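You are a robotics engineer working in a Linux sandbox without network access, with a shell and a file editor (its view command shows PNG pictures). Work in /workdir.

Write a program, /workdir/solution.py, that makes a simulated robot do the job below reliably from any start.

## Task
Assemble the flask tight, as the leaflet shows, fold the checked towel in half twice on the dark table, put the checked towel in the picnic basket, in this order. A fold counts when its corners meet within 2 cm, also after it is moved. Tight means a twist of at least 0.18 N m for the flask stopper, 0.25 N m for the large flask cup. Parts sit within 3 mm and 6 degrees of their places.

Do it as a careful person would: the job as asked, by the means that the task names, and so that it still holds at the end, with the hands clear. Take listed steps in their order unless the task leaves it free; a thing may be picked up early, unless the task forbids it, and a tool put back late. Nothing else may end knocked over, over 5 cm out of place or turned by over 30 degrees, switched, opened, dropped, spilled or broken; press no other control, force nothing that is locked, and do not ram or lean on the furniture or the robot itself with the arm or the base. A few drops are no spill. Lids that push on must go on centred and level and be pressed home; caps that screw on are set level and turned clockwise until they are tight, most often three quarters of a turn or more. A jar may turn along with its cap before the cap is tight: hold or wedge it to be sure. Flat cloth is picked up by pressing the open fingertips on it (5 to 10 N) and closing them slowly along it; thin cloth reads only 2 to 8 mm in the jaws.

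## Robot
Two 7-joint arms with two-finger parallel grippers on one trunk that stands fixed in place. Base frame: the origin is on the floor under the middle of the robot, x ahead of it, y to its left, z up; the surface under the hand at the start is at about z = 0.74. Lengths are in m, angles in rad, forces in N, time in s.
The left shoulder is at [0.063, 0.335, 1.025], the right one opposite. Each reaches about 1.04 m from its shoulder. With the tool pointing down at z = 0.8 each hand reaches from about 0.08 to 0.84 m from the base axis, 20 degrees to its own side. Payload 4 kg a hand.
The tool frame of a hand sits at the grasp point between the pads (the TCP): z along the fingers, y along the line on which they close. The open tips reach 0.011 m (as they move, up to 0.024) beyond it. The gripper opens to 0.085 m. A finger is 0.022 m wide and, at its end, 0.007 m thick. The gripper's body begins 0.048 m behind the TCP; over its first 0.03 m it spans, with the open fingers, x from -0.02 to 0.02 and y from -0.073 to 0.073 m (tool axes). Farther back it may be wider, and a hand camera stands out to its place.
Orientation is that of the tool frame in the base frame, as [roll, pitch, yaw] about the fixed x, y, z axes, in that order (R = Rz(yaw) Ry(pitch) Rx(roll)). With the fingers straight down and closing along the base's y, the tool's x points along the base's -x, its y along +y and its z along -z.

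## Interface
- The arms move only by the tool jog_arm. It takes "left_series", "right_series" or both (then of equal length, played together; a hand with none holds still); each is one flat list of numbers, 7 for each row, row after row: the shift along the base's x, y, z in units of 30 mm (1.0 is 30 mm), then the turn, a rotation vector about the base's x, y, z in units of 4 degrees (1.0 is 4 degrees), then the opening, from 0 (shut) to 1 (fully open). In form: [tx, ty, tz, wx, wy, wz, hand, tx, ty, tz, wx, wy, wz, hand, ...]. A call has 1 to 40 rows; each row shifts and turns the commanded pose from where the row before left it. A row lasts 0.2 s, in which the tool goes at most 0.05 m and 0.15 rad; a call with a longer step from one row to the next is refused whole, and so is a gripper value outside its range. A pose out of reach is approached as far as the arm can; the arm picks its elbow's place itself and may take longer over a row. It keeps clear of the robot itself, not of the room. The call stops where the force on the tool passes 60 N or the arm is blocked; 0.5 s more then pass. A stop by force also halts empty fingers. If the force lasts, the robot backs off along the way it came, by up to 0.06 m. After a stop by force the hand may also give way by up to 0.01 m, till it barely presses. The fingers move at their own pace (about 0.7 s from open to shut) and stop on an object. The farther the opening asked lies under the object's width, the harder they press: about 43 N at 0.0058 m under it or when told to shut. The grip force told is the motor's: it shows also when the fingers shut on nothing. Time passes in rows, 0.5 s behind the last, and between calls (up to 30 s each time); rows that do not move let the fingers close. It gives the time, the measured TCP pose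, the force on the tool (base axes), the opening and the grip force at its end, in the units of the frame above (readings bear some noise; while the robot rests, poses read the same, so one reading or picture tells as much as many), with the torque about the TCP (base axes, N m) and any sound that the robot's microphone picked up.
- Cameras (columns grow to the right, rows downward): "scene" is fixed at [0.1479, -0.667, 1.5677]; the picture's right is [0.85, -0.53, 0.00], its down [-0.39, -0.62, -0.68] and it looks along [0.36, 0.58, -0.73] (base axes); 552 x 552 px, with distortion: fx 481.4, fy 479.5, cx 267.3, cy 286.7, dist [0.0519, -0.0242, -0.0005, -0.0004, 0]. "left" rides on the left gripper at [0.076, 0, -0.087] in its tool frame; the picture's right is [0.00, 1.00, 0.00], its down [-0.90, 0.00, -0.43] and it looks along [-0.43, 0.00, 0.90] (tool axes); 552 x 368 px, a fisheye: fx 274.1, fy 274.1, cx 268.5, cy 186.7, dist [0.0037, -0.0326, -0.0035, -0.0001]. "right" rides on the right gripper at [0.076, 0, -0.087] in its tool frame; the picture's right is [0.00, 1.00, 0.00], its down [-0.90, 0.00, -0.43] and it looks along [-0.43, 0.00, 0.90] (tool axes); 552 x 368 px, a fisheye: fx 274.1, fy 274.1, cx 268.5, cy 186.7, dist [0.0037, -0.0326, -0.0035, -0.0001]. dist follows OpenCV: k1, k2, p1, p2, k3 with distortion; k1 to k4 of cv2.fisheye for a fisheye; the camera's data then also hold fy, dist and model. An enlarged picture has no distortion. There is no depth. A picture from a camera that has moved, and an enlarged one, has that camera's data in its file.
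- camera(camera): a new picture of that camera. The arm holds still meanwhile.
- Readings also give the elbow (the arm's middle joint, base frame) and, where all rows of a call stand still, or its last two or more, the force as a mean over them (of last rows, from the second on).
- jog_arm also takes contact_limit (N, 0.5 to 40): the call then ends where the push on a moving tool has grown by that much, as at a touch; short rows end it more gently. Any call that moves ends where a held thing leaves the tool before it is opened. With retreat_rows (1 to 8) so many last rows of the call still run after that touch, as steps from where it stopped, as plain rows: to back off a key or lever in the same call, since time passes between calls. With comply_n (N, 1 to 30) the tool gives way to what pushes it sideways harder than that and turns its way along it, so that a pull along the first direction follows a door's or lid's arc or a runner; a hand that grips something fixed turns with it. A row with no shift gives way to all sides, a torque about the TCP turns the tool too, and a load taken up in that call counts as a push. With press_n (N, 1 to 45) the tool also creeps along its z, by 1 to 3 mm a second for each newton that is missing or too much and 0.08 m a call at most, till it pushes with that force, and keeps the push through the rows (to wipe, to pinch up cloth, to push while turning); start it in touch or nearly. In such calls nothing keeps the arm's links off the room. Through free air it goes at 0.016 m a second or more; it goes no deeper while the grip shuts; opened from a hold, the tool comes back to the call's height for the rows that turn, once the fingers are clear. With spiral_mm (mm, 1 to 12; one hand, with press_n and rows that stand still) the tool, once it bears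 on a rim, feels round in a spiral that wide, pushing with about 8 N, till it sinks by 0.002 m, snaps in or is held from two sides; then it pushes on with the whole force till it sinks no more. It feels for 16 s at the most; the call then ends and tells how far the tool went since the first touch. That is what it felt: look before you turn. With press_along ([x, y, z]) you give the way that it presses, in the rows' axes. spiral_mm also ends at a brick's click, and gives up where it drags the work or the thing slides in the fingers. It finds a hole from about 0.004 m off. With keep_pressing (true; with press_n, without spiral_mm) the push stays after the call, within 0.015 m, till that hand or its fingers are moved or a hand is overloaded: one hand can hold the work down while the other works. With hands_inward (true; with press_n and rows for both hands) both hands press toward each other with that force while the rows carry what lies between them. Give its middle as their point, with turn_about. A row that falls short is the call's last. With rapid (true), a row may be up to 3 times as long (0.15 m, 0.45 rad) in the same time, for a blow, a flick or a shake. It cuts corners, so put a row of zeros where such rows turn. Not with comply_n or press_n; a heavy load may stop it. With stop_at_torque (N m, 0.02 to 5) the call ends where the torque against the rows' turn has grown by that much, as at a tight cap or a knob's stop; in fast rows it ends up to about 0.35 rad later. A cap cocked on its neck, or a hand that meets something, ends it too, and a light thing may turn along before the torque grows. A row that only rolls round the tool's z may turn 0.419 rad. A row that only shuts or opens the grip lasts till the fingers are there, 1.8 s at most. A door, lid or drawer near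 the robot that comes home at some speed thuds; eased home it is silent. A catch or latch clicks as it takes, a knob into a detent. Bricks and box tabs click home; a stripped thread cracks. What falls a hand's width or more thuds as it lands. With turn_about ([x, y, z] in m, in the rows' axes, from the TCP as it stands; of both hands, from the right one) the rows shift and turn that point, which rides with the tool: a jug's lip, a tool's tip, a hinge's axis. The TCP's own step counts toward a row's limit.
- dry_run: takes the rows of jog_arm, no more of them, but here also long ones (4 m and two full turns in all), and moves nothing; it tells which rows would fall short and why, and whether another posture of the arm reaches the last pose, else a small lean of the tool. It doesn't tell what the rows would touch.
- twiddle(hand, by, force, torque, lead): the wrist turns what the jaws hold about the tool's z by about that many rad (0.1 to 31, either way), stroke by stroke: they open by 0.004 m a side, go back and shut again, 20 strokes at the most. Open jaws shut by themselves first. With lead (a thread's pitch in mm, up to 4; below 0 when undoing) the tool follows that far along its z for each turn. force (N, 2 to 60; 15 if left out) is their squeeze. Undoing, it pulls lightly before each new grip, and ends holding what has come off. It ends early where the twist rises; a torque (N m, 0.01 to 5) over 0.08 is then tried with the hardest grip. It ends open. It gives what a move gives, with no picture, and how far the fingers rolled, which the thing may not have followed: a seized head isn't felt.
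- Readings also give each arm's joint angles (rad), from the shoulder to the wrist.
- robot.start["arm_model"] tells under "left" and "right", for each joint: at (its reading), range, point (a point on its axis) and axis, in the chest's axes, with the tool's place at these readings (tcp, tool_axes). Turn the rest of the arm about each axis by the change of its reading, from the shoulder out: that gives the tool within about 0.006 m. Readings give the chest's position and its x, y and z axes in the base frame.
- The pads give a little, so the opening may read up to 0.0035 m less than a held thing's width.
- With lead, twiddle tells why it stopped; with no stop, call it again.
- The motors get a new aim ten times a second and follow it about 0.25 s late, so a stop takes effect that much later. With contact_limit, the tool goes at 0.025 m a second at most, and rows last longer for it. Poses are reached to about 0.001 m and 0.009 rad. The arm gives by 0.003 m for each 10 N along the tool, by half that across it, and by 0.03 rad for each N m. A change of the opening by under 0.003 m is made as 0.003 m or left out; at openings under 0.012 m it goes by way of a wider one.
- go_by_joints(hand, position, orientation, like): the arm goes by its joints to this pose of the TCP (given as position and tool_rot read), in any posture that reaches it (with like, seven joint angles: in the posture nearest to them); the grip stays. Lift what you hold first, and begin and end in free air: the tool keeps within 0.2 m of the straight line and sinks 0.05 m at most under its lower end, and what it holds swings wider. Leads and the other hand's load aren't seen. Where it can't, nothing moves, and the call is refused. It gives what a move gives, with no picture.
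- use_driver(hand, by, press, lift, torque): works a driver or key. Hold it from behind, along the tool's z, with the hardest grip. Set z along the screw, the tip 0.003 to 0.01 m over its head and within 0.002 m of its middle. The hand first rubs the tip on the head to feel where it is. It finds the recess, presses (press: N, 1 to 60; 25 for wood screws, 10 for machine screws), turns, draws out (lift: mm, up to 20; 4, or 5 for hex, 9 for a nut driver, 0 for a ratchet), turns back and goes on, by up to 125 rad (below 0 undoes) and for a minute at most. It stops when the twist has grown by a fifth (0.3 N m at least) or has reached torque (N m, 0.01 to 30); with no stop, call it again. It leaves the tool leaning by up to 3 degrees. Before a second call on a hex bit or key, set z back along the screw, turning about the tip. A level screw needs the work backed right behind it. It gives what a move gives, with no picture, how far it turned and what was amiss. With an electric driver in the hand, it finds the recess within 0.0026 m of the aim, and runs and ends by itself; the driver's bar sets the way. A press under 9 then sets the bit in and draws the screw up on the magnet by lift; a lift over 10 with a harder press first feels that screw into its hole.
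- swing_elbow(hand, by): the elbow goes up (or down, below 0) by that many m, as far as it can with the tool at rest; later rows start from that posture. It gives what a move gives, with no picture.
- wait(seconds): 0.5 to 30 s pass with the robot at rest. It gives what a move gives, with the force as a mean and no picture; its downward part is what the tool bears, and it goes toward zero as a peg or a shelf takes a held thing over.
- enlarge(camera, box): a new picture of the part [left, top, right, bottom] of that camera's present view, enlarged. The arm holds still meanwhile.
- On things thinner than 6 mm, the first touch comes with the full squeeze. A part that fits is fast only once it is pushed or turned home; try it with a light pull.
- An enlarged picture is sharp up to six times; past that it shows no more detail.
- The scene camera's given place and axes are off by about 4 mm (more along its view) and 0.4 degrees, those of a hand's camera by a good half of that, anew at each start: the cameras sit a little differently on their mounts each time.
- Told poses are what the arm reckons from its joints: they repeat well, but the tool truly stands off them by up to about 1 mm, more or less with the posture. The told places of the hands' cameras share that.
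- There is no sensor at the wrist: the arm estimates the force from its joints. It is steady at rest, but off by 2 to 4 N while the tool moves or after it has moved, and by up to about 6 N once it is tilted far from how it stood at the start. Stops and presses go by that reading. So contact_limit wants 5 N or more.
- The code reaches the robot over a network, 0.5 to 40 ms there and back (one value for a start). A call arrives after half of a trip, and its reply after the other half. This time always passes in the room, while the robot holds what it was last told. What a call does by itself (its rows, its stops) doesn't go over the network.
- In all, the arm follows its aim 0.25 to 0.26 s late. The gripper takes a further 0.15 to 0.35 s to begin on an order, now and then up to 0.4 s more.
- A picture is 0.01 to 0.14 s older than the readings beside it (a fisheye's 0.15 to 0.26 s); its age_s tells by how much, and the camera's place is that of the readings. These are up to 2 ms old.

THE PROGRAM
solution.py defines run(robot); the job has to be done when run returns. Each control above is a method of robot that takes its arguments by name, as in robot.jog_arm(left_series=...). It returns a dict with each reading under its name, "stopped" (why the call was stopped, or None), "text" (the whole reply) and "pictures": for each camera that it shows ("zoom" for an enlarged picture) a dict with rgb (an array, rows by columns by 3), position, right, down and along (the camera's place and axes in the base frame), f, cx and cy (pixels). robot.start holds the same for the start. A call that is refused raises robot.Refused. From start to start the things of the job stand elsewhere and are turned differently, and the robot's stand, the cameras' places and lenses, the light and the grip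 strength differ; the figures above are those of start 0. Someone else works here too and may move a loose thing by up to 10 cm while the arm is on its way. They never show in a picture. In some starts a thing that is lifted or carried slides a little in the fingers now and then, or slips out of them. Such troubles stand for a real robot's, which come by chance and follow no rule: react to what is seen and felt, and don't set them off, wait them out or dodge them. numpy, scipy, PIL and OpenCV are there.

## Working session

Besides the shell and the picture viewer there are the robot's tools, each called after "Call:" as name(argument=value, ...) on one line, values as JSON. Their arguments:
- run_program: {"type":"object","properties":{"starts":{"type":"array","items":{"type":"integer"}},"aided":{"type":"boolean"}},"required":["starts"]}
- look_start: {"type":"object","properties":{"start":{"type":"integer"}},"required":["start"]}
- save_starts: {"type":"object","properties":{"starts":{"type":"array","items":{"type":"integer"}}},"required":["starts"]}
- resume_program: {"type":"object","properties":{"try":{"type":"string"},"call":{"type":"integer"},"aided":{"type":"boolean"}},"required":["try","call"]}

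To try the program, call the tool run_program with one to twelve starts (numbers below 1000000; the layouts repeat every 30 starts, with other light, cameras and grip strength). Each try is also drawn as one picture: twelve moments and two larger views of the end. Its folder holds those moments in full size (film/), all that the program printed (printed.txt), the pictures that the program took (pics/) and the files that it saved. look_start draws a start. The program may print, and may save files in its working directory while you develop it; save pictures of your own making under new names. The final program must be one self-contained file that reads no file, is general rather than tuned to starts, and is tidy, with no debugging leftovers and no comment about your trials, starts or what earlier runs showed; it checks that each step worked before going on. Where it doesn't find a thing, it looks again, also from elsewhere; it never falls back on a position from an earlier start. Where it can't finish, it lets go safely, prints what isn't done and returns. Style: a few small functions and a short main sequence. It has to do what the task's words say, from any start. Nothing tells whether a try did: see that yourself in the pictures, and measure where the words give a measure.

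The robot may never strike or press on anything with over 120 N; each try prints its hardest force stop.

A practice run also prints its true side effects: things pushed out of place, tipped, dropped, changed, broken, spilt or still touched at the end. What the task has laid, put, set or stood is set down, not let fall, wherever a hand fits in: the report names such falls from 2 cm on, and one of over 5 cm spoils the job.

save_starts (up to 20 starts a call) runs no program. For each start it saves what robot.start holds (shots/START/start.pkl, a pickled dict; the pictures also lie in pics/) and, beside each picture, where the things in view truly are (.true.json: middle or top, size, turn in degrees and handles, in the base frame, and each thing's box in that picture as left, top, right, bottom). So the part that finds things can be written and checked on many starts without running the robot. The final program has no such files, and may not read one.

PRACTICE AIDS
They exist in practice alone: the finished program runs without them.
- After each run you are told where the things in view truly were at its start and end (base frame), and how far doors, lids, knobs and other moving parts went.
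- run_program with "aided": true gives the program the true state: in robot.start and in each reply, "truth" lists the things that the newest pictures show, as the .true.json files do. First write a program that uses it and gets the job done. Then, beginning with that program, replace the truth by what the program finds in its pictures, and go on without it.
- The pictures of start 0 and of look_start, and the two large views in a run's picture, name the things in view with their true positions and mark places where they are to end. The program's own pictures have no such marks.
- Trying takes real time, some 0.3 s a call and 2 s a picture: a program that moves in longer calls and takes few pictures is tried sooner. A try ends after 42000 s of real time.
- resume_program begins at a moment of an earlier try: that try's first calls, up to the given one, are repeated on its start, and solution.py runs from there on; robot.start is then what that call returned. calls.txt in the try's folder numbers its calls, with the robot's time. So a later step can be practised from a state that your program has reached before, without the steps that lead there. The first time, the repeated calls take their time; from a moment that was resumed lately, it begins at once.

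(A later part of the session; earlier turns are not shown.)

```bash
cd /workdir && cat src/d_flask.py
```

```text
# ---------------------------------------------------------------- finding and carrying parts

Load = namedtuple("Load", "part hang")      # hang: the TCP's height above the part's foot
LEANS = (0, 0.2, 0.35, 0.5, 0.65)           # pitches that take a hand beyond its upright reach


def lens_over(point, attitude, distance=0.187):
    """Where the TCP stands when the hand camera is straight above this point."""
    return point + distance * UP - tool_axes(attitude) @ LENS


def measure(arm, thing):
    """The thing, placed exactly by its top face as seen from above; None if it doesn't stand upright about there."""
    part, top = thing.part, at(thing.xy, thing.part.height)
    picture = arm.close_up(top, part.rim + 0.016)
    centre, contrast = fit_rims(picture, top, rims_of(part), 0.009)
    face = sample(picture, (centre + max((part.hole + part.rim) / 2, part.rim - 0.003) * SPOKES)[None])
    unlike = np.percentile(stray(tones(face, arm.wood), part), 80)
    plain = np.arange(max(part.hole + 0.0014, 0.004), part.rim - 0.0014, 0.0002)
    rings = rim_contrast(picture, centre, plain).max() if len(plain) > 10 else 0
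    log("measure", part.name, part.height, (centre - top)[:2], "c", contrast / len(rims_of(part)), "u", unlike, "r", rings, "true", miss(arm, part.name, centre))
    if contrast < part.clear * len(rims_of(part)) or unlike > 0.65 or rings > 0.36 and thing.tilt != 0:
        return None
    return Thing((centre - arm.axes @ arm.lens_error)[:2], part)


def examine(arm, thing):
    """How a thing that was dropped stands or lies, as seen from above; None if it isn't about there."""
    picture = arm.close_up(at(thing.xy, thing.part.radius), extent(thing.part) + 0.03)
    merit, xy, tilt, toward = fit_silhouette(picture, arm.wood, thing.part, thing.xy)
    log("examine", thing.part.name, merit, xy, tilt, toward, V["fits"], tru(arm, thing.part.name))
    fallen = Thing(xy - (arm.axes @ arm.lens_error)[:2], thing.part, tilt, toward) if merit > 0.27 else None
    return measure(arm, fallen if fallen and tilt == UPSIDE_DOWN else thing) or fallen


def look_around(arm, table, thing, wide):
    """Likely places of a thing, from new pictures near where it was or over a wide stretch of the table."""
    views, name = [], thing.part.name
    for x in (table.front + 0.14, table.back - 0.14) if wide else thing.xy[:1]:
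        for sideways in (-0.3, -0.1, 0.1, 0.3) if wide else (-0.09, 0, 0.09):
            target = at((x, thing.xy[1] + sideways), 0)
            attitude = np.array([bearing(target - arm.shoulder) / 2, 0.2, 0])
            travel(arm, table, draw_in(arm, lens_over(target, attitude, 0.44), attitude), attitude, pause=3)
            views.append(arm.picture())

    def free(xy):
        return table.holds(xy) & (table.apart(xy, [name]) > 0.03) & (length(xy - thing.xy) < (0.6 if wide else 0.2))

    upright = candidates(thing.part, views, free)
    if thing.tilt == 0:
        return upright
    fallen = fallen_candidates(thing.part, views, free)
    return fallen[:1] + upright[:1] + fallen[1:] + upright[1:]


def locate(arm, table, name):
    """Look straight down on a thing and note how it stands; search for it if it isn't there."""
    last = table.things[name]
    for search in (None, "near", "wide", "wide"):
        for xy in look_around(arm, table, last, search == "wide") if search else [last.xy] * (last.tilt == 0):
            table.things[name] = guess = last._replace(xy=xy)
            top = at(xy, last.part.height)
            room, attitude = best_attitude(arm, table, lambda pose: [lens_over(top, pose)], arm.width, LEANS)
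            if room > 0:
                travel(arm, table, lens_over(top, attitude), attitude, pause=3)
                thing = measure(arm, guess) if last.tilt == 0 else examine(arm, guess)
                if thing:
                    table.things[name] = thing
                    return thing
        table.things[name] = last = last._replace(tilt=None) if search == "wide" else last
    raise Failure(f"the {name} is nowhere to be seen")


def grasp_point(thing, attitude):
    """Where the TCP stands to hold a thing by its top."""
    part = thing.part
    tips = at(thing.xy, max(part.height - part.hold, 0.002 + 0.011 * np.sin(attitude[1])))
    return tips - tip_reach(2 * part.waist) * tool_axes(attitude)[:, 2]


def open_width(part):
    return min(2 * part.waist + 0.022, JAWS)


def grasp_attitude(arm, table, thing, pitch=0, **choice):
    """The best attitude with this pitch in which the arm can take or leave a thing, or None."""
    def poses_of(attitude):
        return [grasp_point(thing, attitude) + lift * UP for lift in (0, 0.05)]

    room, attitude = best_attitude(arm, table, poses_of, open_width(thing.part), [pitch], [thing.part.name], **choice)
    return attitude if room > 0.003 else None


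def holds(arm):
    return abs(arm.opening - 2 * arm.load.part.waist) < 0.004


def pick(arm, table, thing, attitude):
    """Take hold of a thing that was just located."""
    name, grasp = thing.part.name, grasp_point(thing, attitude)
    arm.width = open_width(thing.part)
    travel(arm, table, grasp + (thing.part.hold + 0.012) * UP, attitude)
    if not arm.go(grasp + 0.001 * UP, contact_limit=9):
        raise Mishap(f"the fingers met something beside the {name}")
    arm.settle(grasp, attitude)
    arm.grip(0)
    arm.load = Load(thing.part, grasp[2] - TABLE)
    del table.things[name]
    show(arm, "picked " + name)
    if not holds(arm):
        raise Mishap(f"the fingers missed the {name}")


def let_go(arm):
    """Open the fingers and draw them up off the load."""
    part, arm.load = arm.load.part, None
    arm.grip(min(2 * part.waist + 0.016, JAWS))
    arm.go(arm.aim + (part.hold + 0.01) * UP)


def lower(arm, table, xy, attitude):
    """Carry the load to this place and lower it till it touches the table."""
    stand = grasp_point(Thing(xy, arm.load.part), attitude)
    travel(arm, table, stand + 0.025 * UP, attitude)
    arm.go(stand - 0.003 * UP, contact_limit=6)


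def put_down(arm, table, spots):
    """Stand the load on the first of these places that the arm can get to."""
    part = arm.load.part
    for xy in spots:
        attitude = grasp_attitude(arm, table, Thing(xy, part), arm.attitude[1])
        if attitude is not None:
            lower(arm, table, xy, attitude)
            table.things[part.name] = Thing(xy, part)
            return let_go(arm)
    raise Failure(f"there is no room for the {part.name}")


def turning_place(arm, table, name, pitches):
    """A free place, and a yaw with which the hand can swing through these pitches there."""
    for xy in table.spots(name, arm.aim[:2], 0.14)[::3]:
        for yaw in bearing(xy - arm.shoulder[:2]) + np.array([1.6, -1.6, 1.9, -1.9, 1.3, -1.3, 2.2, -2.2, 1, -1]):
            poses = [(at(xy, height), np.array([yaw, pitch, 0]))
                     for pitch in np.linspace(min(pitches), max(pitches), 5) for height in (0.025, 0.2)]
            if (all(arm.reaches(*pose) and arm.posture(*pose)[5] > 0.3 and abs(arm.posture(*pose)[6]) < 2.6 for pose in poses)
                    and hand_room(table, poses, JAWS) > 0.005):
                return xy, yaw
    raise Failure(f"there is no room to turn the {name} upright")


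def pad_point(height, pitch, width):
    """The point between the pads (tool axes) that takes a thing at this height; for a low one, their lower corner."""
    inset = min(0.011, (height - 0.002) / (np.cos(pitch) + abs(np.sin(pitch))))
    return np.array([np.clip(-pitch / 0.3, -1, 1) * (0.011 - inset), 0, tip_reach(width) - inset])


def tip_up(arm, shape, xy, tilt, pitches):
    """Take the part between the fingers anew at the first pitch, lift it, and set it down at the second."""
    width, height = 2 * shape.grip[0], grip_height(shape, tilt)
    first, second = (np.array([arm.attitude[0], pitch, 0]) for pitch in pitches)
    arm.grip(width + 0.008)
    play({arm: [(at(xy, height) - tool_axes(attitude) @ pad_point(height, attitude[1], width), attitude)
                for attitude in np.linspace(arm.attitude, first, 16)[1:]]})
    arm.grip(0)
    show(arm, "regripped")
    rested = at(xy, grip_height(shape, tilt - np.ptp(pitches))) - tool_axes(second) @ pad_point(height, first[1], width)
    above = at(rested, np.hypot(*shape.grip) + 0.035)
    if not holds(arm) or not (arm.go(above, step=0.02) and arm.go(above, second)):
        raise Mishap(f"the {arm.load.part.name} got away")
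    arm.go(rested - 0.003 * UP, contact_limit=7)
    show(arm, "tipped")


def stand_up(arm, table, thing):
    """Carry a fallen part to a roomy place and turn it upright there, in one or two strokes."""
    part, shape, tilt = thing.part, SHAPES[thing.part.name], thing.tilt
    top = part.height if tilt == UPSIDE_DOWN else grip_height(shape, tilt) + part.radius
    lump = part._replace(radius=max(part.radius, part.height / 2), waist=shape.grip[0], height=top,
                         hold=top - grip_height(shape, tilt) + 0.011)
    turns = [tilt] if tilt < UPSIDE_DOWN else [2.0] if part is SEAL else [LYING, LYING]
    step = 0.15 if tilt == UPSIDE_DOWN else 2 * np.pi if part.name == FLASK.name else np.pi
    attitude = grasp_attitude(arm, table, Thing(thing.xy, lump), yaws=thing.toward + np.arange(-2 * np.pi, 5, step))
    if attitude is None:
        raise Failure(f"the {part.name} lies where the hand cannot take it")
    forward = tilt == UPSIDE_DOWN or np.cos(attitude[0] - thing.toward) > 0
    pitches = turns[0] * np.array([-0.35, 0.65] if forward else [0.65, -0.35])
    pick(arm, table, Thing(thing.xy, lump), attitude)
    xy, yaw = turning_place(arm, table, part.name, pitches)
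    lower(arm, table, xy, np.array([yaw, 0, 0]))
    for done in range(len(turns)):
        tip_up(arm, shape, xy, tilt - sum(turns[:done]), pitches)
    arm.load, table.things[part.name] = None, Thing(xy, part, None)
    arm.grip(open_width(lump))
    arm.go(arm.aim - 0.06 * arm.axes[:, 2])
    arm.go(at(arm.aim, max(part.height + 0.05, 0.15)))
    arm.go(attitude=[yaw, 0, 0])


def find(arm, other, table, name):
    """Locate a thing with this arm, and get it upright if it has fallen over."""
    rest(other, table)
    for _ in range(5):
        if elbow_astray(arm) and not arm.load:
            rest(arm, table)
        thing = locate(arm, table, name)
        if thing.tilt == 0:
            return thing
        if arm.load:
            raise Mishap(f"the {name} has fallen over")
        nearer, farther = sorted((arm, other), key=lambda arm: length(thing.xy - arm.shoulder[:2]))
        rest(farther, table)
        stand_up(nearer, table, thing)
        rest(other, table)
    raise Failure(f"the {name} would not stand")


def move(arms, table, name, spots):
    """Carry a thing to the first of these places that one of the arms can bring it to."""
    arms = sorted(arms, key=lambda arm: length(table.things[name].xy - arm.shoulder[:2]))
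    thing = find(*arms, table, name)
    grasps = [(arm, grasp_attitude(arm, table, thing, pitch)) for pitch in LEANS for arm in arms]
    for xy in spots:
        for arm, attitude in grasps:
            if attitude is not None and grasp_attitude(arm, table, Thing(xy, thing.part), attitude[1]) is not None:
                if arm is not arms[0] and length(find(*arms[::-1], table, name).xy - thing.xy) > 0.008:
                    raise Mishap(f"the {name} was shifted")
                pick(arm, table, table.things[name], attitude)
                return put_down(arm, table, [xy])
    raise Failure(f"neither hand can move the {name}")


def recover(arms, table):
    """After a mishap: stand a held part on the table, or note where one was lost."""
    for arm in arms:
        if arm.load:
            part = arm.load.part
            if holds(arm):
                put_down(arm, table, table.spots(part.name, arm.aim[:2], 0.11))
            else:
                table.things[part.name] = Thing(arm.position[:2], part)
                let_go(arm)
            table.things[part.name] = Thing(table.things[part.name].xy, table.parts[part.name], None)


def persist(arms, table, step, *arguments):
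    """Do a step, starting it anew after each mishap."""
    for _ in range(6):
        try:
            recover(arms, table)
            return step(arms, table, *arguments)
        except Mishap as mishap:
            print(f"{mishap}; trying again")
            log("MISHAP", mishap); show(arms[0], "mishap"); show(arms[1], "mishap")
    raise Failure(f"{step.__name__} kept going wrong")


# ---------------------------------------------------------------- assembling the flask

def workable(arms, table, xy, margin=0.0):
    """Whether the first arm can build on a flask here while the second holds it from the side."""
    builder, holder = (length(xy - arm.shoulder[:2]) for arm in arms)
    return np.min([builder - 0.355, 0.605 - builder, holder - 0.725, 0.975 - holder,
                   table.grid.lookup(table.to_tall, xy) - 0.145, xy[..., 0] - table.front - 0.04], 0) > margin


def work_spots(arms, table):
    spots = table.spots(FLASK.name, table.things[FLASK.name].xy, 0.12)
    return spots[workable(arms, table, spots, 0.007)]


def share_roles(arms, table):
    """(builder, holder): the arm that can take more of the parts builds."""
    def merit(pair):
        within = sum(grasp_attitude(pair[0], table, table.things[part.name]) is not None for part in PARTS)
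        return len(work_spots(pair, table)) > 0, within

    return max((arms, arms[::-1]), key=merit)


def calibrate(arms, table):
    """Find the builder's camera's sideways error by looking at the flask from three sides."""
    arm, flask = arms[0], find(*arms, table, FLASK.name)
    top, equations, sightings = at(flask.xy, FLASK.height), [], []
    for turn in (-1.4, 0, 1.4):
        attitude = np.array([bearing(top - arm.shoulder) + turn, 0, 0])
        travel(arm, table, lens_over(top, attitude), attitude, pause=3)
        sightings.append(measure(arm, flask))
        equations.append(np.hstack([np.eye(2), arm.axes[:2, :2]]))
    if not all(sightings):
        raise Mishap("the flask went out of sight")
    solution, residue = np.linalg.lstsq(np.vstack(equations), np.hstack([seen.xy for seen in sightings]), rcond=None)[:2]
    log("calibrate", solution, np.sqrt(residue))
    if residue[0] > 0.001 ** 2:
        raise Mishap("the sightings of the flask disagree")
    arm.lens_error += np.append(solution[2:], 0)


def set_up(arms, table, apart):
    """Stand the flask where both arms can work on it, unless it is there and so far from the loose parts."""
    xy = table.things[FLASK.name].xy
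    if table.things[FLASK.name].tilt != 0 or not workable(arms, table, xy) or table.apart(xy, [FLASK.name]) < apart:
        move(arms, table, FLASK.name, work_spots(arms, table))


def in_hand(arm):
    """The edges on the load's top as the hand camera sees them, on a grid that is fixed in the hand."""
    part, hang = arm.load
    arm.go(pause=1)
    top = arm.position + arm.axes[:, 2] * (hang - part.height)
    cells = Grid([-part.rim - 0.008] * 2, [part.rim + 0.008] * 2, 0.0003).xy
    view = np.sqrt(sample(arm.close_up(top, part.rim + 0.012), top + cells @ arm.axes[:, :2].T))
    edges = np.sqrt(length(np.concatenate(np.gradient(cv2.GaussianBlur(view, (0, 0), 1.5), axis=(0, 1)), -1)))
    return edges, length(cells)


def slip(part, before, after):
    """How far the load's top has shifted between two sights of it in the hand."""
    (first, radius), (second, _), inner = before, after, (slice(20, -20),) * 2
    rims = np.min([np.abs(radius - rim) for rim in rims_of(part)], 0) < 0.005
    match = cv2.matchTemplate(second, np.float32((first - first[rims].mean()) * rims)[inner], cv2.TM_CCORR)
    log("slip", np.subtract(cv2.minMaxLoc(match)[3], 20) * 0.3)
    return 0.0003 * length(np.subtract(cv2.minMaxLoc(match)[3], 20))


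def take(arms, table, part):
    """The builder takes a part with its fingers upright, once it stands where that can be done."""
    builder = arms[0]
    if grasp_attitude(builder, table, table.things[part.name]) is None:
        spots = table.spots(part.name, table.things[FLASK.name].xy, 0.12)
        move(arms, table, part.name, (xy for xy in spots if grasp_attitude(builder, table, Thing(xy, part)) is not None))
    thing = find(*arms, table, part.name)
    attitude = grasp_attitude(builder, table, thing)
    if attitude is None:
        raise Mishap(f"the {part.name} got out of reach")
    pick(builder, table, thing, attitude)


def lower_onto(arm, xy, depth):
    """Lower the TCP over the flask, feeling for the way in if need be; True if it bears at that height."""
    for spiral in (0, 3):
        if spiral:
            arm.go(pause=2, press_n=8, spiral_mm=spiral)
            show(arm, "spiral")
            xy = arm.position[:2]
        touched = not arm.go(at(xy, depth - 0.012), pause=1, contact_limit=7)
        log("over seat", arm.position[2] - TABLE - depth, touched)
        if arm.position[2] - TABLE < depth + 0.003:
            return touched
    return False


def hold_flask(holder, table, xy):
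    """Take the flask by its sleeve from the side and press it to the table; returns the way back."""
    def approach(turn):
        attitude = np.array([bearing(xy - holder.shoulder[:2]) + turn, 1.35, 0])
        back = -np.append(heading(attitude[0]), 0)
        return [(at(xy, height) + out * back, attitude) for out, height in ((0.2, 0.37), (0.1, 0.115), (0, 0.092))]

    ways = [way for way in map(approach, (0, 0.15, -0.15, 0.3, -0.3)) if all(holder.reaches(*pose) for pose in way)]
    ways.sort(key=lambda way: -min(hand_room(table, way, JAWS, but=[FLASK.name]), 0.015))
    holder.grip(JAWS)
    way = next((way for way in ways if holder.swing(*way[0])), None)
    if way is None:
        raise Mishap("the second hand cannot reach the flask")
    holder.go(*way[1])
    holder.settle(*way[2])
    holder.grip(0)
    holder.go(pause=3, press_n=16, press_along=[0, 0, -1], keep_pressing=True)
    show(holder, "holding")
    return way[::-1]


def release_flask(holder, way):
    holder.go(holder.position + 0.0003 * UP)
    holder.grip(JAWS)
    for pose in way[1:]:
        holder.go(*pose)
    holder.swing(*rest_pose(holder))


def tighten(arm, part):
    """Screw the held part down its whole thread; True once a further stroke meets the full twist at its start."""
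    turned = 0
    for _ in range(4):
        reply = arm.call("twiddle", hand=arm.side, by=20, force=20, torque=TWISTS[part.name], lead=1000 * LEAD)
        arm.resync()
        arm.width = arm.opening
        turned += reply["fingers rolled"]
        show(arm, "twiddle"); log("   ", tru(arm, part.name))
        if "twist at the wrist rose" in reply["text"] and reply["fingers rolled"] < 1:
            return turned > 0.7 * 2 * np.pi * part.thread / LEAD
    return False


def mount(arms, table, part):
    """Take a part and seat it on the flask."""
    builder, holder = arms
    set_up(arms, table, 0.06)
    take(arms, table, part)
    hang, gripped = builder.load.hang, in_hand(builder)
    xy, flask = find(*arms, table, FLASK.name)[:2]
    if not workable(arms, table, xy):
        raise Mishap("the flask was shifted")
    if slip(part, gripped, in_hand(builder)) > 0.0015 or not holds(builder):
        raise Mishap(f"the {part.name} slid in the fingers")
    attitude = np.array([bearing(xy - builder.shoulder[:2]), 0, 0])
    travel(builder, table, at(xy, flask.height + hang + 0.025), attitude)
    builder.settle(at(xy, flask.height + hang + 0.01), attitude)
    if not lower_onto(builder, xy, max(part.seat + part.thread + hang, flask.height - PALM)):
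        builder.go(at(builder.aim, flask.height + hang + 0.02))
        raise Mishap(f"the {part.name} did not go on")
    if part is not SLEEVE:
        builder.go(pause=3, press_n=10)
    tight = True
    if part.thread:
        way = hold_flask(holder, table, builder.position[:2])
        tight = tighten(builder, part)
    let_go(builder)
    builder.go(at(builder.aim, max(flask.height, part.seat + part.height) + 0.04))
    if part.thread:
        release_flask(holder, way)
    if not tight:
        raise Failure(f"the {part.name} did not get tight")
    if part.seat + part.height > flask.height:
        table.parts[FLASK.name] = part._replace(name=FLASK.name, radius=FLASK.radius, height=part.seat + part.height)
        table.things[FLASK.name] = Thing(builder.position[:2], table.parts[FLASK.name])


def assemble(arms, table, views):
    """Build the flask up from its parts, in the leaflet's order."""
    for part in (FLASK, *PARTS):
        places = candidates(part, views, lambda xy: table.holds(xy) & (table.apart(xy) > 0.035))
        table.things[part.name] = Thing(places[0] if places else np.array([table.front + 0.2, 0.2]), part)
        log("first", part.name, np.round(V["scores"], 2), miss(arms[0], part.name, table.things[part.name].xy, True))
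        table.wipe(table.things[part.name].xy, part.radius)
    arms = share_roles(arms, table)
    log("builder", arms[0].side)
    persist(arms, table, set_up, 0.1)
    persist(arms, table, calibrate)
    for part in PARTS:
        persist(arms, table, mount, part)
        log("mounted", part.name, arms[0].readings["clock"])
    persist(arms, table, lambda arms, table: find(*arms, table, FLASK.name))
```

```bash
cd /workdir && cat src/e_cloth.py
```

```text
# ---------------------------------------------------------------- seeing the towel

LONG, SHORT = 0.43, 0.313                   # the towel's sides
CHECK = 0.0391                              # the period of its checks
Zone = namedtuple("Zone", "far y")          # where the towel is worked on: its far limit and its middle


def look_down(arms, table, zone):
    """Pictures from both hands, high over the near and the far part of the zone, so that no glare is in all."""
    for arm in arms:
        arm.width = JAWS
    follow({arm: [(draw_in(arm, at(arm.aim, max(arm.aim[2] - TABLE, 0.2)), arm.attitude), arm.attitude)]
            for arm in arms}, step=0.045)
    views = []
    for ahead, pitch in ((0.08, 0.4), (0.25, 0)):
        attitude = np.array([0, pitch, 0])
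        follow({arm: [(lens_over(at((table.front + ahead, zone.y - 0.17 * arm.winding), 0), attitude, 0.42), attitude)]
                for arm in arms}, step=0.045, pause=3)
        views += [arm.picture() for arm in arms]
    for arm in arms:
        if elbow_astray(arm):
            log("elbow reset", arm.side, arm.read("joint angles"))
            arm.swing(arm.aim, arm.attitude)
    return views


def local_mean(values, cells, blur):
    """Around each cell of a grid, the mean of the values in the chosen cells."""
    return ndimage.gaussian_filter(values * cells, blur) / (ndimage.gaussian_filter(1.0 * cells, blur) + 1e-9)


def checked_cells(light, red, blue, allowed):
    """The largest patch of cells that lie between cream squares in most of these level views."""
    seen = ~light.mask
    paler = ndimage.gaussian_filter(red.data, (0, 7, 7)) - ndimage.gaussian_filter(red.data, (0, 1, 1))
    cream = ((red < -0.15) & (paler > 0.04) & (red + blue < 0.03) & (light > -1.1)).filled(False) & allowed
    checked = [morph(morph(squares, cv2.MORPH_OPEN, 1), cv2.MORPH_CLOSE, 11) for squares in cream]
    pieces = blobs(morph(np.sum(checked & seen, 0) > 0.55 * seen.sum(0), cv2.MORPH_OPEN, 2))
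    if not pieces or pieces[0].sum() < 1000:
        raise Mishap("the towel is not to be seen")
    return ndimage.binary_fill_holes(pieces[0])


def towel_cells(light, red, blue, on_table):
    """The checked cells and all up to the rim round them, in a blend of tones that evens out checks and glare."""
    wicker = morph(np.ma.median(red + blue, 0).filled(0) < -0.25, cv2.MORPH_OPEN, 5)
    foreign = morph(wicker, cv2.MORPH_DILATE, 2) | light.mask.all(0)
    core = checked_cells(light, red, blue, on_table & ~foreign)
    outside = foreign | ~morph(core, cv2.MORPH_DILATE, 18)
    blend = cv2.GaussianBlur(np.ma.median(light - 1.3 * blue - 0.5 * red, 0).filled(-1), (0, 0), 0.7)
    wood = local_mean(blend, on_table & ~foreign & ~morph(core, cv2.MORPH_DILATE, 11), 12)
    bright = blend > np.maximum(wood + 0.2, (wood + local_mean(blend, core, 12)) / 2)
    inside = blobs(morph(core | bright & ~outside, cv2.MORPH_ERODE, 1))[0]
    image = cv2.merge([np.uint8(np.clip(100 + 120 * blend, 0, 255))] * 3)
    cells = cv2.watershed(image, np.int32(np.where(inside, 2, outside))) == 2
    return ndimage.binary_fill_holes(blobs(morph(morph(cells, cv2.MORPH_CLOSE, 2), cv2.MORPH_OPEN, 1))[0])


class Outline:
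    """The towel as seen from above: the cells that it covers, and which way its checks run."""

    def __init__(self, views, table, zone):
        self.grid = grid = Grid((table.front - 0.04, zone.y - 0.62), (table.front + 0.46, zone.y + 0.45), 0.002)
        points = grid.level(0.003)
        x = grid.xy[..., 0]
        seen = np.array([in_view(view, points) for view in views]) & (x > table.front - 0.02) & (x < zone.far)
        layers = [tones(cv2.blur(sample(view, points), (2, 2)), wood_colour(view)) for view in views]
        light, red, blue = (np.ma.array(tone, mask=~seen) for tone in np.moveaxis(layers, -1, 0))
        self.mask = towel_cells(light, red, blue, x > table.front + 0.008)
        self.handy = (x > table.front + 0.03) & (x < zone.far - 0.05) & (table.grid.lookup(table.to_clutter, grid.xy) > 0.035)
        self.area = self.mask.sum() * grid.pitch ** 2
        self.depth = (ndimage.distance_transform_edt(self.mask) - ndimage.distance_transform_edt(~self.mask)) * grid.pitch
        checks = red.mean(0).filled(0)
        checks = (checks - checks[self.mask].mean()) * self.mask
        waves = {angle: np.exp(2j * np.pi / CHECK * grid.xy @ heading(angle)) for angle in np.arange(12) * np.pi / 12}
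        self.grain = sum(np.exp(4j * angle) * np.abs(ndimage.gaussian_filter(checks * wave, 10)) ** 2
                         for angle, wave in waves.items())
        self.clear = 0.3 * np.percentile(np.abs(self.grain[self.mask]), 90)
        cells = cv2.findNonZero(self.mask.astype(np.uint8))
        self.vertices = grid.places(cv2.approxPolyDP(cv2.convexHull(cells), 4, True))
        box = grid.places(cv2.boxPoints(cv2.minAreaRect(cells)))
        self.centre = box.mean(0)
        self.ahead = max(box - np.roll(box, 1, 0), key=lambda side: side[0] / length(side))
        self.ahead /= length(self.ahead)
        self.left = heading(bearing(self.ahead) + np.pi / 2)
        self.size = np.ptp(box @ np.transpose([self.ahead, self.left]), axis=0)

    def edge(self, start, direction):
        """Where a ray from this place leaves the towel."""
        across = np.multiply.outer(np.linspace(-0.02, 0.02, 11), heading(bearing(direction) + np.pi / 2))
        rays = start + across[:, None] + np.multiply.outer(np.arange(0.0005, 0.3, 0.001), direction)
        return start + direction * 0.001 * np.median((self.grid.lookup(self.depth, rays) > 0).sum(1))

    def chord(self, through, direction):
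        """How wide the towel is along this line."""
        return length(self.edge(through, direction) - self.edge(through, -direction))

    def inside(self, xy, inset):
        """The place nearest to this one that lies so far inside the towel, and where a hand can pinch it."""
        places = self.grid.xy[(self.depth >= min(inset, self.depth.max())) & self.handy]
        if not len(places):
            raise Failure("the towel hangs off the table")
        return places[np.argmin(length(places - xy))]

    def along_checks(self, places, angle):
        """From 1 where clear checks run at this angle, over 0 where they are blurred, to -1 where they cross it."""
        grain = self.grid.lookup(self.grain, places)
        return np.mean(np.cos(np.angle(grain) - 4 * angle) * np.minimum(np.abs(grain) / self.clear, 1))

    def corner_likeness(self, vertex):
        """How much a vertex looks like one of the towel's own corners, from 0 to 1."""
        offsets = self.grid.xy[self.mask] - vertex
        offsets = offsets[(length(offsets) < 0.07) & (length(offsets) > 0.025)]
        spread = len(offsets) * self.grid.pitch ** 2 / (0.07 ** 2 - 0.025 ** 2) * 2
        inward = bearing(offsets.sum(0))
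        squareness = 1 - abs(spread - 1.62) / 0.7
        return max(squareness, 0) * max(self.along_checks(vertex + 0.05 * heading(inward), inward + np.pi / 4), 0)

    def hem_likeness(self, first, second):
        """How much the line between two vertices looks like a long hem, by its length, course, checks and ends."""
        span, angle, line = length(second - first), bearing(second - first), np.linspace(first, second, 13)[2:-2]
        astray = np.mean(np.abs(self.grid.lookup(self.depth, line)))
        beside = line + 0.025 * self.inward(first, second)
        hem = max(self.along_checks(beside, angle), 0) * max(1 - astray / 0.025, 0)
        ends = [self.corner_likeness(vertex) for vertex in (first, second)]
        short = min(ends) * (abs(span - SHORT) < 0.02)
        return hem * (1.6 * min(span / LONG, 1) - 2 * short) + 0.8 * sum(ends) - abs(span - LONG) / 0.25

    def inward(self, first, second):
        """The direction from the line between two vertices into the towel."""
        across = heading(bearing(second - first) + np.pi / 2)
        return across if across @ (self.centre - first) > 0 else -across

    def corner(self, end, side):
        """Where the near (-1) or far (1) edge meets the left (1) or right (-1) one, and how far the cloth stays from there."""
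        outward = end * self.ahead, side * self.left
        cells = self.grid.xy[self.mask]
        inner = cells[np.argmax(cells @ sum(outward))] - 0.045 * sum(outward)
        xy = sum(self.edge(inner, direction) for direction in outward) - inner
        return xy, -float(self.grid.lookup(self.depth, xy))


def see_towel(arms, table, zone):
    views = look_down(arms, table, zone)
    outline = Outline(views, table, zone)
    record(arms, views, table, zone, outline)
    return outline


# ---------------------------------------------------------------- handling cloth

BITE = 0.05                                 # how much cloth a pinch gathers
ABREAST = -np.pi / 2                        # bearing from the left hand to the right one when they are side by side
TILTS = sorted(((pitch, roll) for pitch in np.arange(-0.9, 1, 0.1) for roll in np.arange(-0.9, 1, 0.1)),
               key=lambda tilt: np.hypot(*tilt))[:250]


def tips_of(arm):
    return arm.position + tip_reach(arm.width) * arm.axes[:, 2]


def stance(arm, table, tips, yaw, pitch=0, roll=0):
    """The pose that puts the shut fingertips at this point, as near to this attitude as can be, or None."""
    for turn in (0, 0.3, -0.3, 0.7, -0.7, 1.2, -1.2):
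        for tilt in TILTS:
            attitude = np.array([yaw + turn, pitch + tilt[0], roll + tilt[1]])
            position = tips + 0.011 * abs(np.sin(attitude[1])) * UP - tip_reach(0) * tool_axes(attitude)[:, 2]
            if (arm.reaches(position, attitude) and arm.posture(position, attitude)[5] > 0.2
                    and hand_room(table, [(position, attitude)], BITE) > 0.003):
                return position, attitude
    return None


def follow(routes, step=0.03, pause=0, **options):
    """Lead the arms through their poses in step with each other; True if they got to the end."""
    paths = {arm: [(arm.aim, arm.attitude)] for arm in routes}
    for goals in zip(*routes.values()):
        if any(goal is None for goal in goals):
            raise Mishap("the towel is out of reach")
        count = max(len(arm.line(*goal, step, start=paths[arm][-1])) for arm, goal in zip(routes, goals))
        for arm, goal in zip(routes, goals):
            paths[arm] += arm.line(*goal, count=count, start=paths[arm][-1])
    return play({arm: poses[1:] + poses[-1:] * pause for arm, poses in paths.items()}, **options)


def lift(arms, height, **options):
    return follow({arm: [(arm.aim + height * UP, arm.attitude)] for arm in arms}, **options)


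def arms_gap(poses):
    """The least distance between the middle lines of the two forearms and hands in these poses."""
    lines = []
    for arm, (position, attitude) in poses.items():
        along = tool_axes(attitude)[:, 2]
        wrist, lean = position - 0.31 * along, arm.posture(position, attitude)[1]
        elbow = arm.shoulder + UPPER * np.append(np.sin(lean) * heading(bearing(wrist - arm.shoulder)), np.cos(lean))
        lines.append(np.vstack([np.linspace(elbow, wrist, 9), np.linspace(wrist, position - 0.1 * along, 6)]))
    return length(lines[0][:, None] - lines[1]).min()


def holding(arms, least=0.0012):
    return [arm for arm in arms if arm.width == 0 and arm.opening > least]


def squeeze(arm):
    """Give the order to shut anew if the fingers have stalled before they press."""
    if arm.read("finger_force") < 20:
        arm.grip(0.0035)
        arm.grip(0)


def gather(poses, bite):
    """Press the open fingertips on the cloth, close them along it and lift it a little."""
    for arm in poses:
        if arm.width == 0:
            arm.go(poses[arm][0] + 0.004 * UP)
        arm.width = bite
    follow({arm: [(position + height * UP, attitude) for height in (0.03, 0.008)]
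            for arm, (position, attitude) in poses.items()}, pause=2)
    widths = [bite] * 5 + [*np.arange(bite - 0.006, 0.002, -0.006), 0, 0, 0]
    rows = [float(value) for width in widths for value in (0, 0, 0, 0, 0, 0, width / JAWS)]
    next(iter(poses)).call("jog_arm", **{f"{arm.side}_series": rows for arm in poses},
                           press_n=V.get("press", 9), press_along=[0, 0, -1])
    for arm in poses:
        arm.width = 0
        arm.resync()
    lift(poses, 0.004, pause=2)
    for arm in poses:
        squeeze(arm)
    lift(poses, 0.016, step=0.015, pause=1)
    st(poses, "lifted %d" % (1000 * bite))


def approach(poses):
    """Bring the hands over their poses, each from its own side."""
    if any(pose is None for pose in poses.values()):
        raise Mishap("the towel is out of reach")
    for arm in poses:
        arm.width = BITE
    if not follow({arm: [(draw_in(arm, position + [0, -0.07 * arm.winding, 0.17], attitude), attitude),
                         (position + 0.06 * UP, attitude)] for arm, (position, attitude) in poses.items()}, step=0.045):
        raise Mishap("the hands were stopped on their way to the towel")


def pinch(poses, bite=BITE, least=0.0012):
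    """Pinch the cloth under the hands; one that gets less than it should tries a wider bite."""
    for wider in (0, 0.005, 0.012, 0.02):
        gather({arm: pose for arm, pose in poses.items() if not holding([arm], least)}, bite + wider)
        if len(holding(poses, least)) == len(poses):
            return
    release(list(poses))
    raise Mishap("the fingers did not get the towel")


def release(arms, width=0.022):
    if not arms:
        return
    for arm in arms:
        arm.width = width
    lift(arms, 0)
    follow({arm: [(arm.aim - 0.07 * arm.axes[:, 2], arm.attitude)] for arm in arms}, step=0.02)


class Carrier:
    """Two hands that hold the towel between them and turn with it."""

    def __init__(self, arms, table):
        self.arms, self.table, self.tilts = arms, table, np.zeros((2, 2))
        self.yaws = [arm.attitude[0] - self.axis for arm in arms]
        self.span = self.distance

    @property
    def middle(self):
        return np.mean([tips_of(arm)[:2] for arm in self.arms], 0)

    @property
    def distance(self):
        return length(tips_of(self.arms[1]) - tips_of(self.arms[0]))

    @property
    def axis(self):
        return ABREAST + wrap(bearing(tips_of(self.arms[1]) - tips_of(self.arms[0])) - ABREAST)

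    def keep_pitches(self):
        self.tilts[:, 0] = [arm.attitude[1] for arm in self.arms]

    def go(self, stations, **options):
        """Lead the hands through (middle, height, axis) stations; True if they got to the end."""
        return follow({arm: [stance(arm, self.table, at(middle + side * self.span * heading(axis), height),
                                    yaw + axis, *tilt) for middle, height, axis in stations]
                       for arm, side, yaw, tilt in zip(self.arms, (-0.5, 0.5), self.yaws, self.tilts)}, **options)

    def carry(self, stations, **options):
        if not self.go(stations, **options) or len(holding(self.arms)) < 2:
            raise Mishap("the towel did not follow both hands")

    def stretch(self, zone):
        """Lift the towel over the zone and draw the hands apart till it is taut."""
        over = np.array([self.table.front + 0.13, zone.y])
        self.span -= 0.01
        if self.span < SHORT:
            self.keep_pitches()
        self.carry([(self.middle, 0.2, (self.axis + ABREAST) / 2), (over, 0.38, ABREAST)], step=0.04)
        self.span = 0.53
        self.go([(over, 0.38, ABREAST)], contact_limit=5)
        self.span = self.distance - 0.008
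        st(self.arms, f"taut {self.span:.3f}")

    def lay(self, y, hang, end, height=0.004):
        """Let the towel hang before the table and draw it up over the edge, which smooths it, as far as x = end."""
        front = self.table.front
        before = max(front - 0.07, (front + STAND) / 2)
        stations = [(np.array([x, y]), z, ABREAST) for x, z in (
            (before, hang + 0.02), (before, 0.42 * hang), (front - 0.02, 0.36 * hang), (front + 0.06, 0.05),
            (end - 0.03, height + 0.02), (end, height))]
        self.carry(stations[:1], pause=4)
        self.carry(stations[1:])

    def lay_sideways(self, zone, turn):
        """Turn the towel so far and draw it out from right to left, with the hands leaning apart."""
        x, axis = min(self.table.front + 0.18, zone.far - 0.035 - self.span / 2), ABREAST + turn
        for arm, yaw, tilt in zip(self.arms, self.yaws, self.tilts):
            tilt += [heading(yaw + axis + side) @ [0.3, 0.5 * arm.winding] for side in (0, np.pi / 2)]
        self.carry([(np.array([x - 0.03, zone.y - 0.1]), 0.47, axis - turn / 2), (np.array([x, zone.y - 0.25]), 0.47, axis)], pause=3)
        self.carry([(np.array([x, zone.y + y]), z, axis) for y, z in ((-0.13, 0.3), (0, 0.17), (0.12, 0.05), (0.22, 0.008))])


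def trail(arm, other, table, zone):
    """Lay the towel out with one hand, from that arm's side of the zone to the other."""
    rest(other, table)
    x = table.front + 0.16
    stations = [(tips_of(arm), 0.25)] + [((x, zone.y + arm.winding * y), z) for y, z in
                                         ((-0.2, 0.46), (-0.1, 0.4), (0.17, 0.06), (0.24, 0.015))]
    follow({arm: [stance(arm, table, at(xy, z), bearing(xy[:2] - arm.shoulder[:2])) for xy, z in stations]}, step=0.04)
    release([arm])
    rest(arm, table)
```

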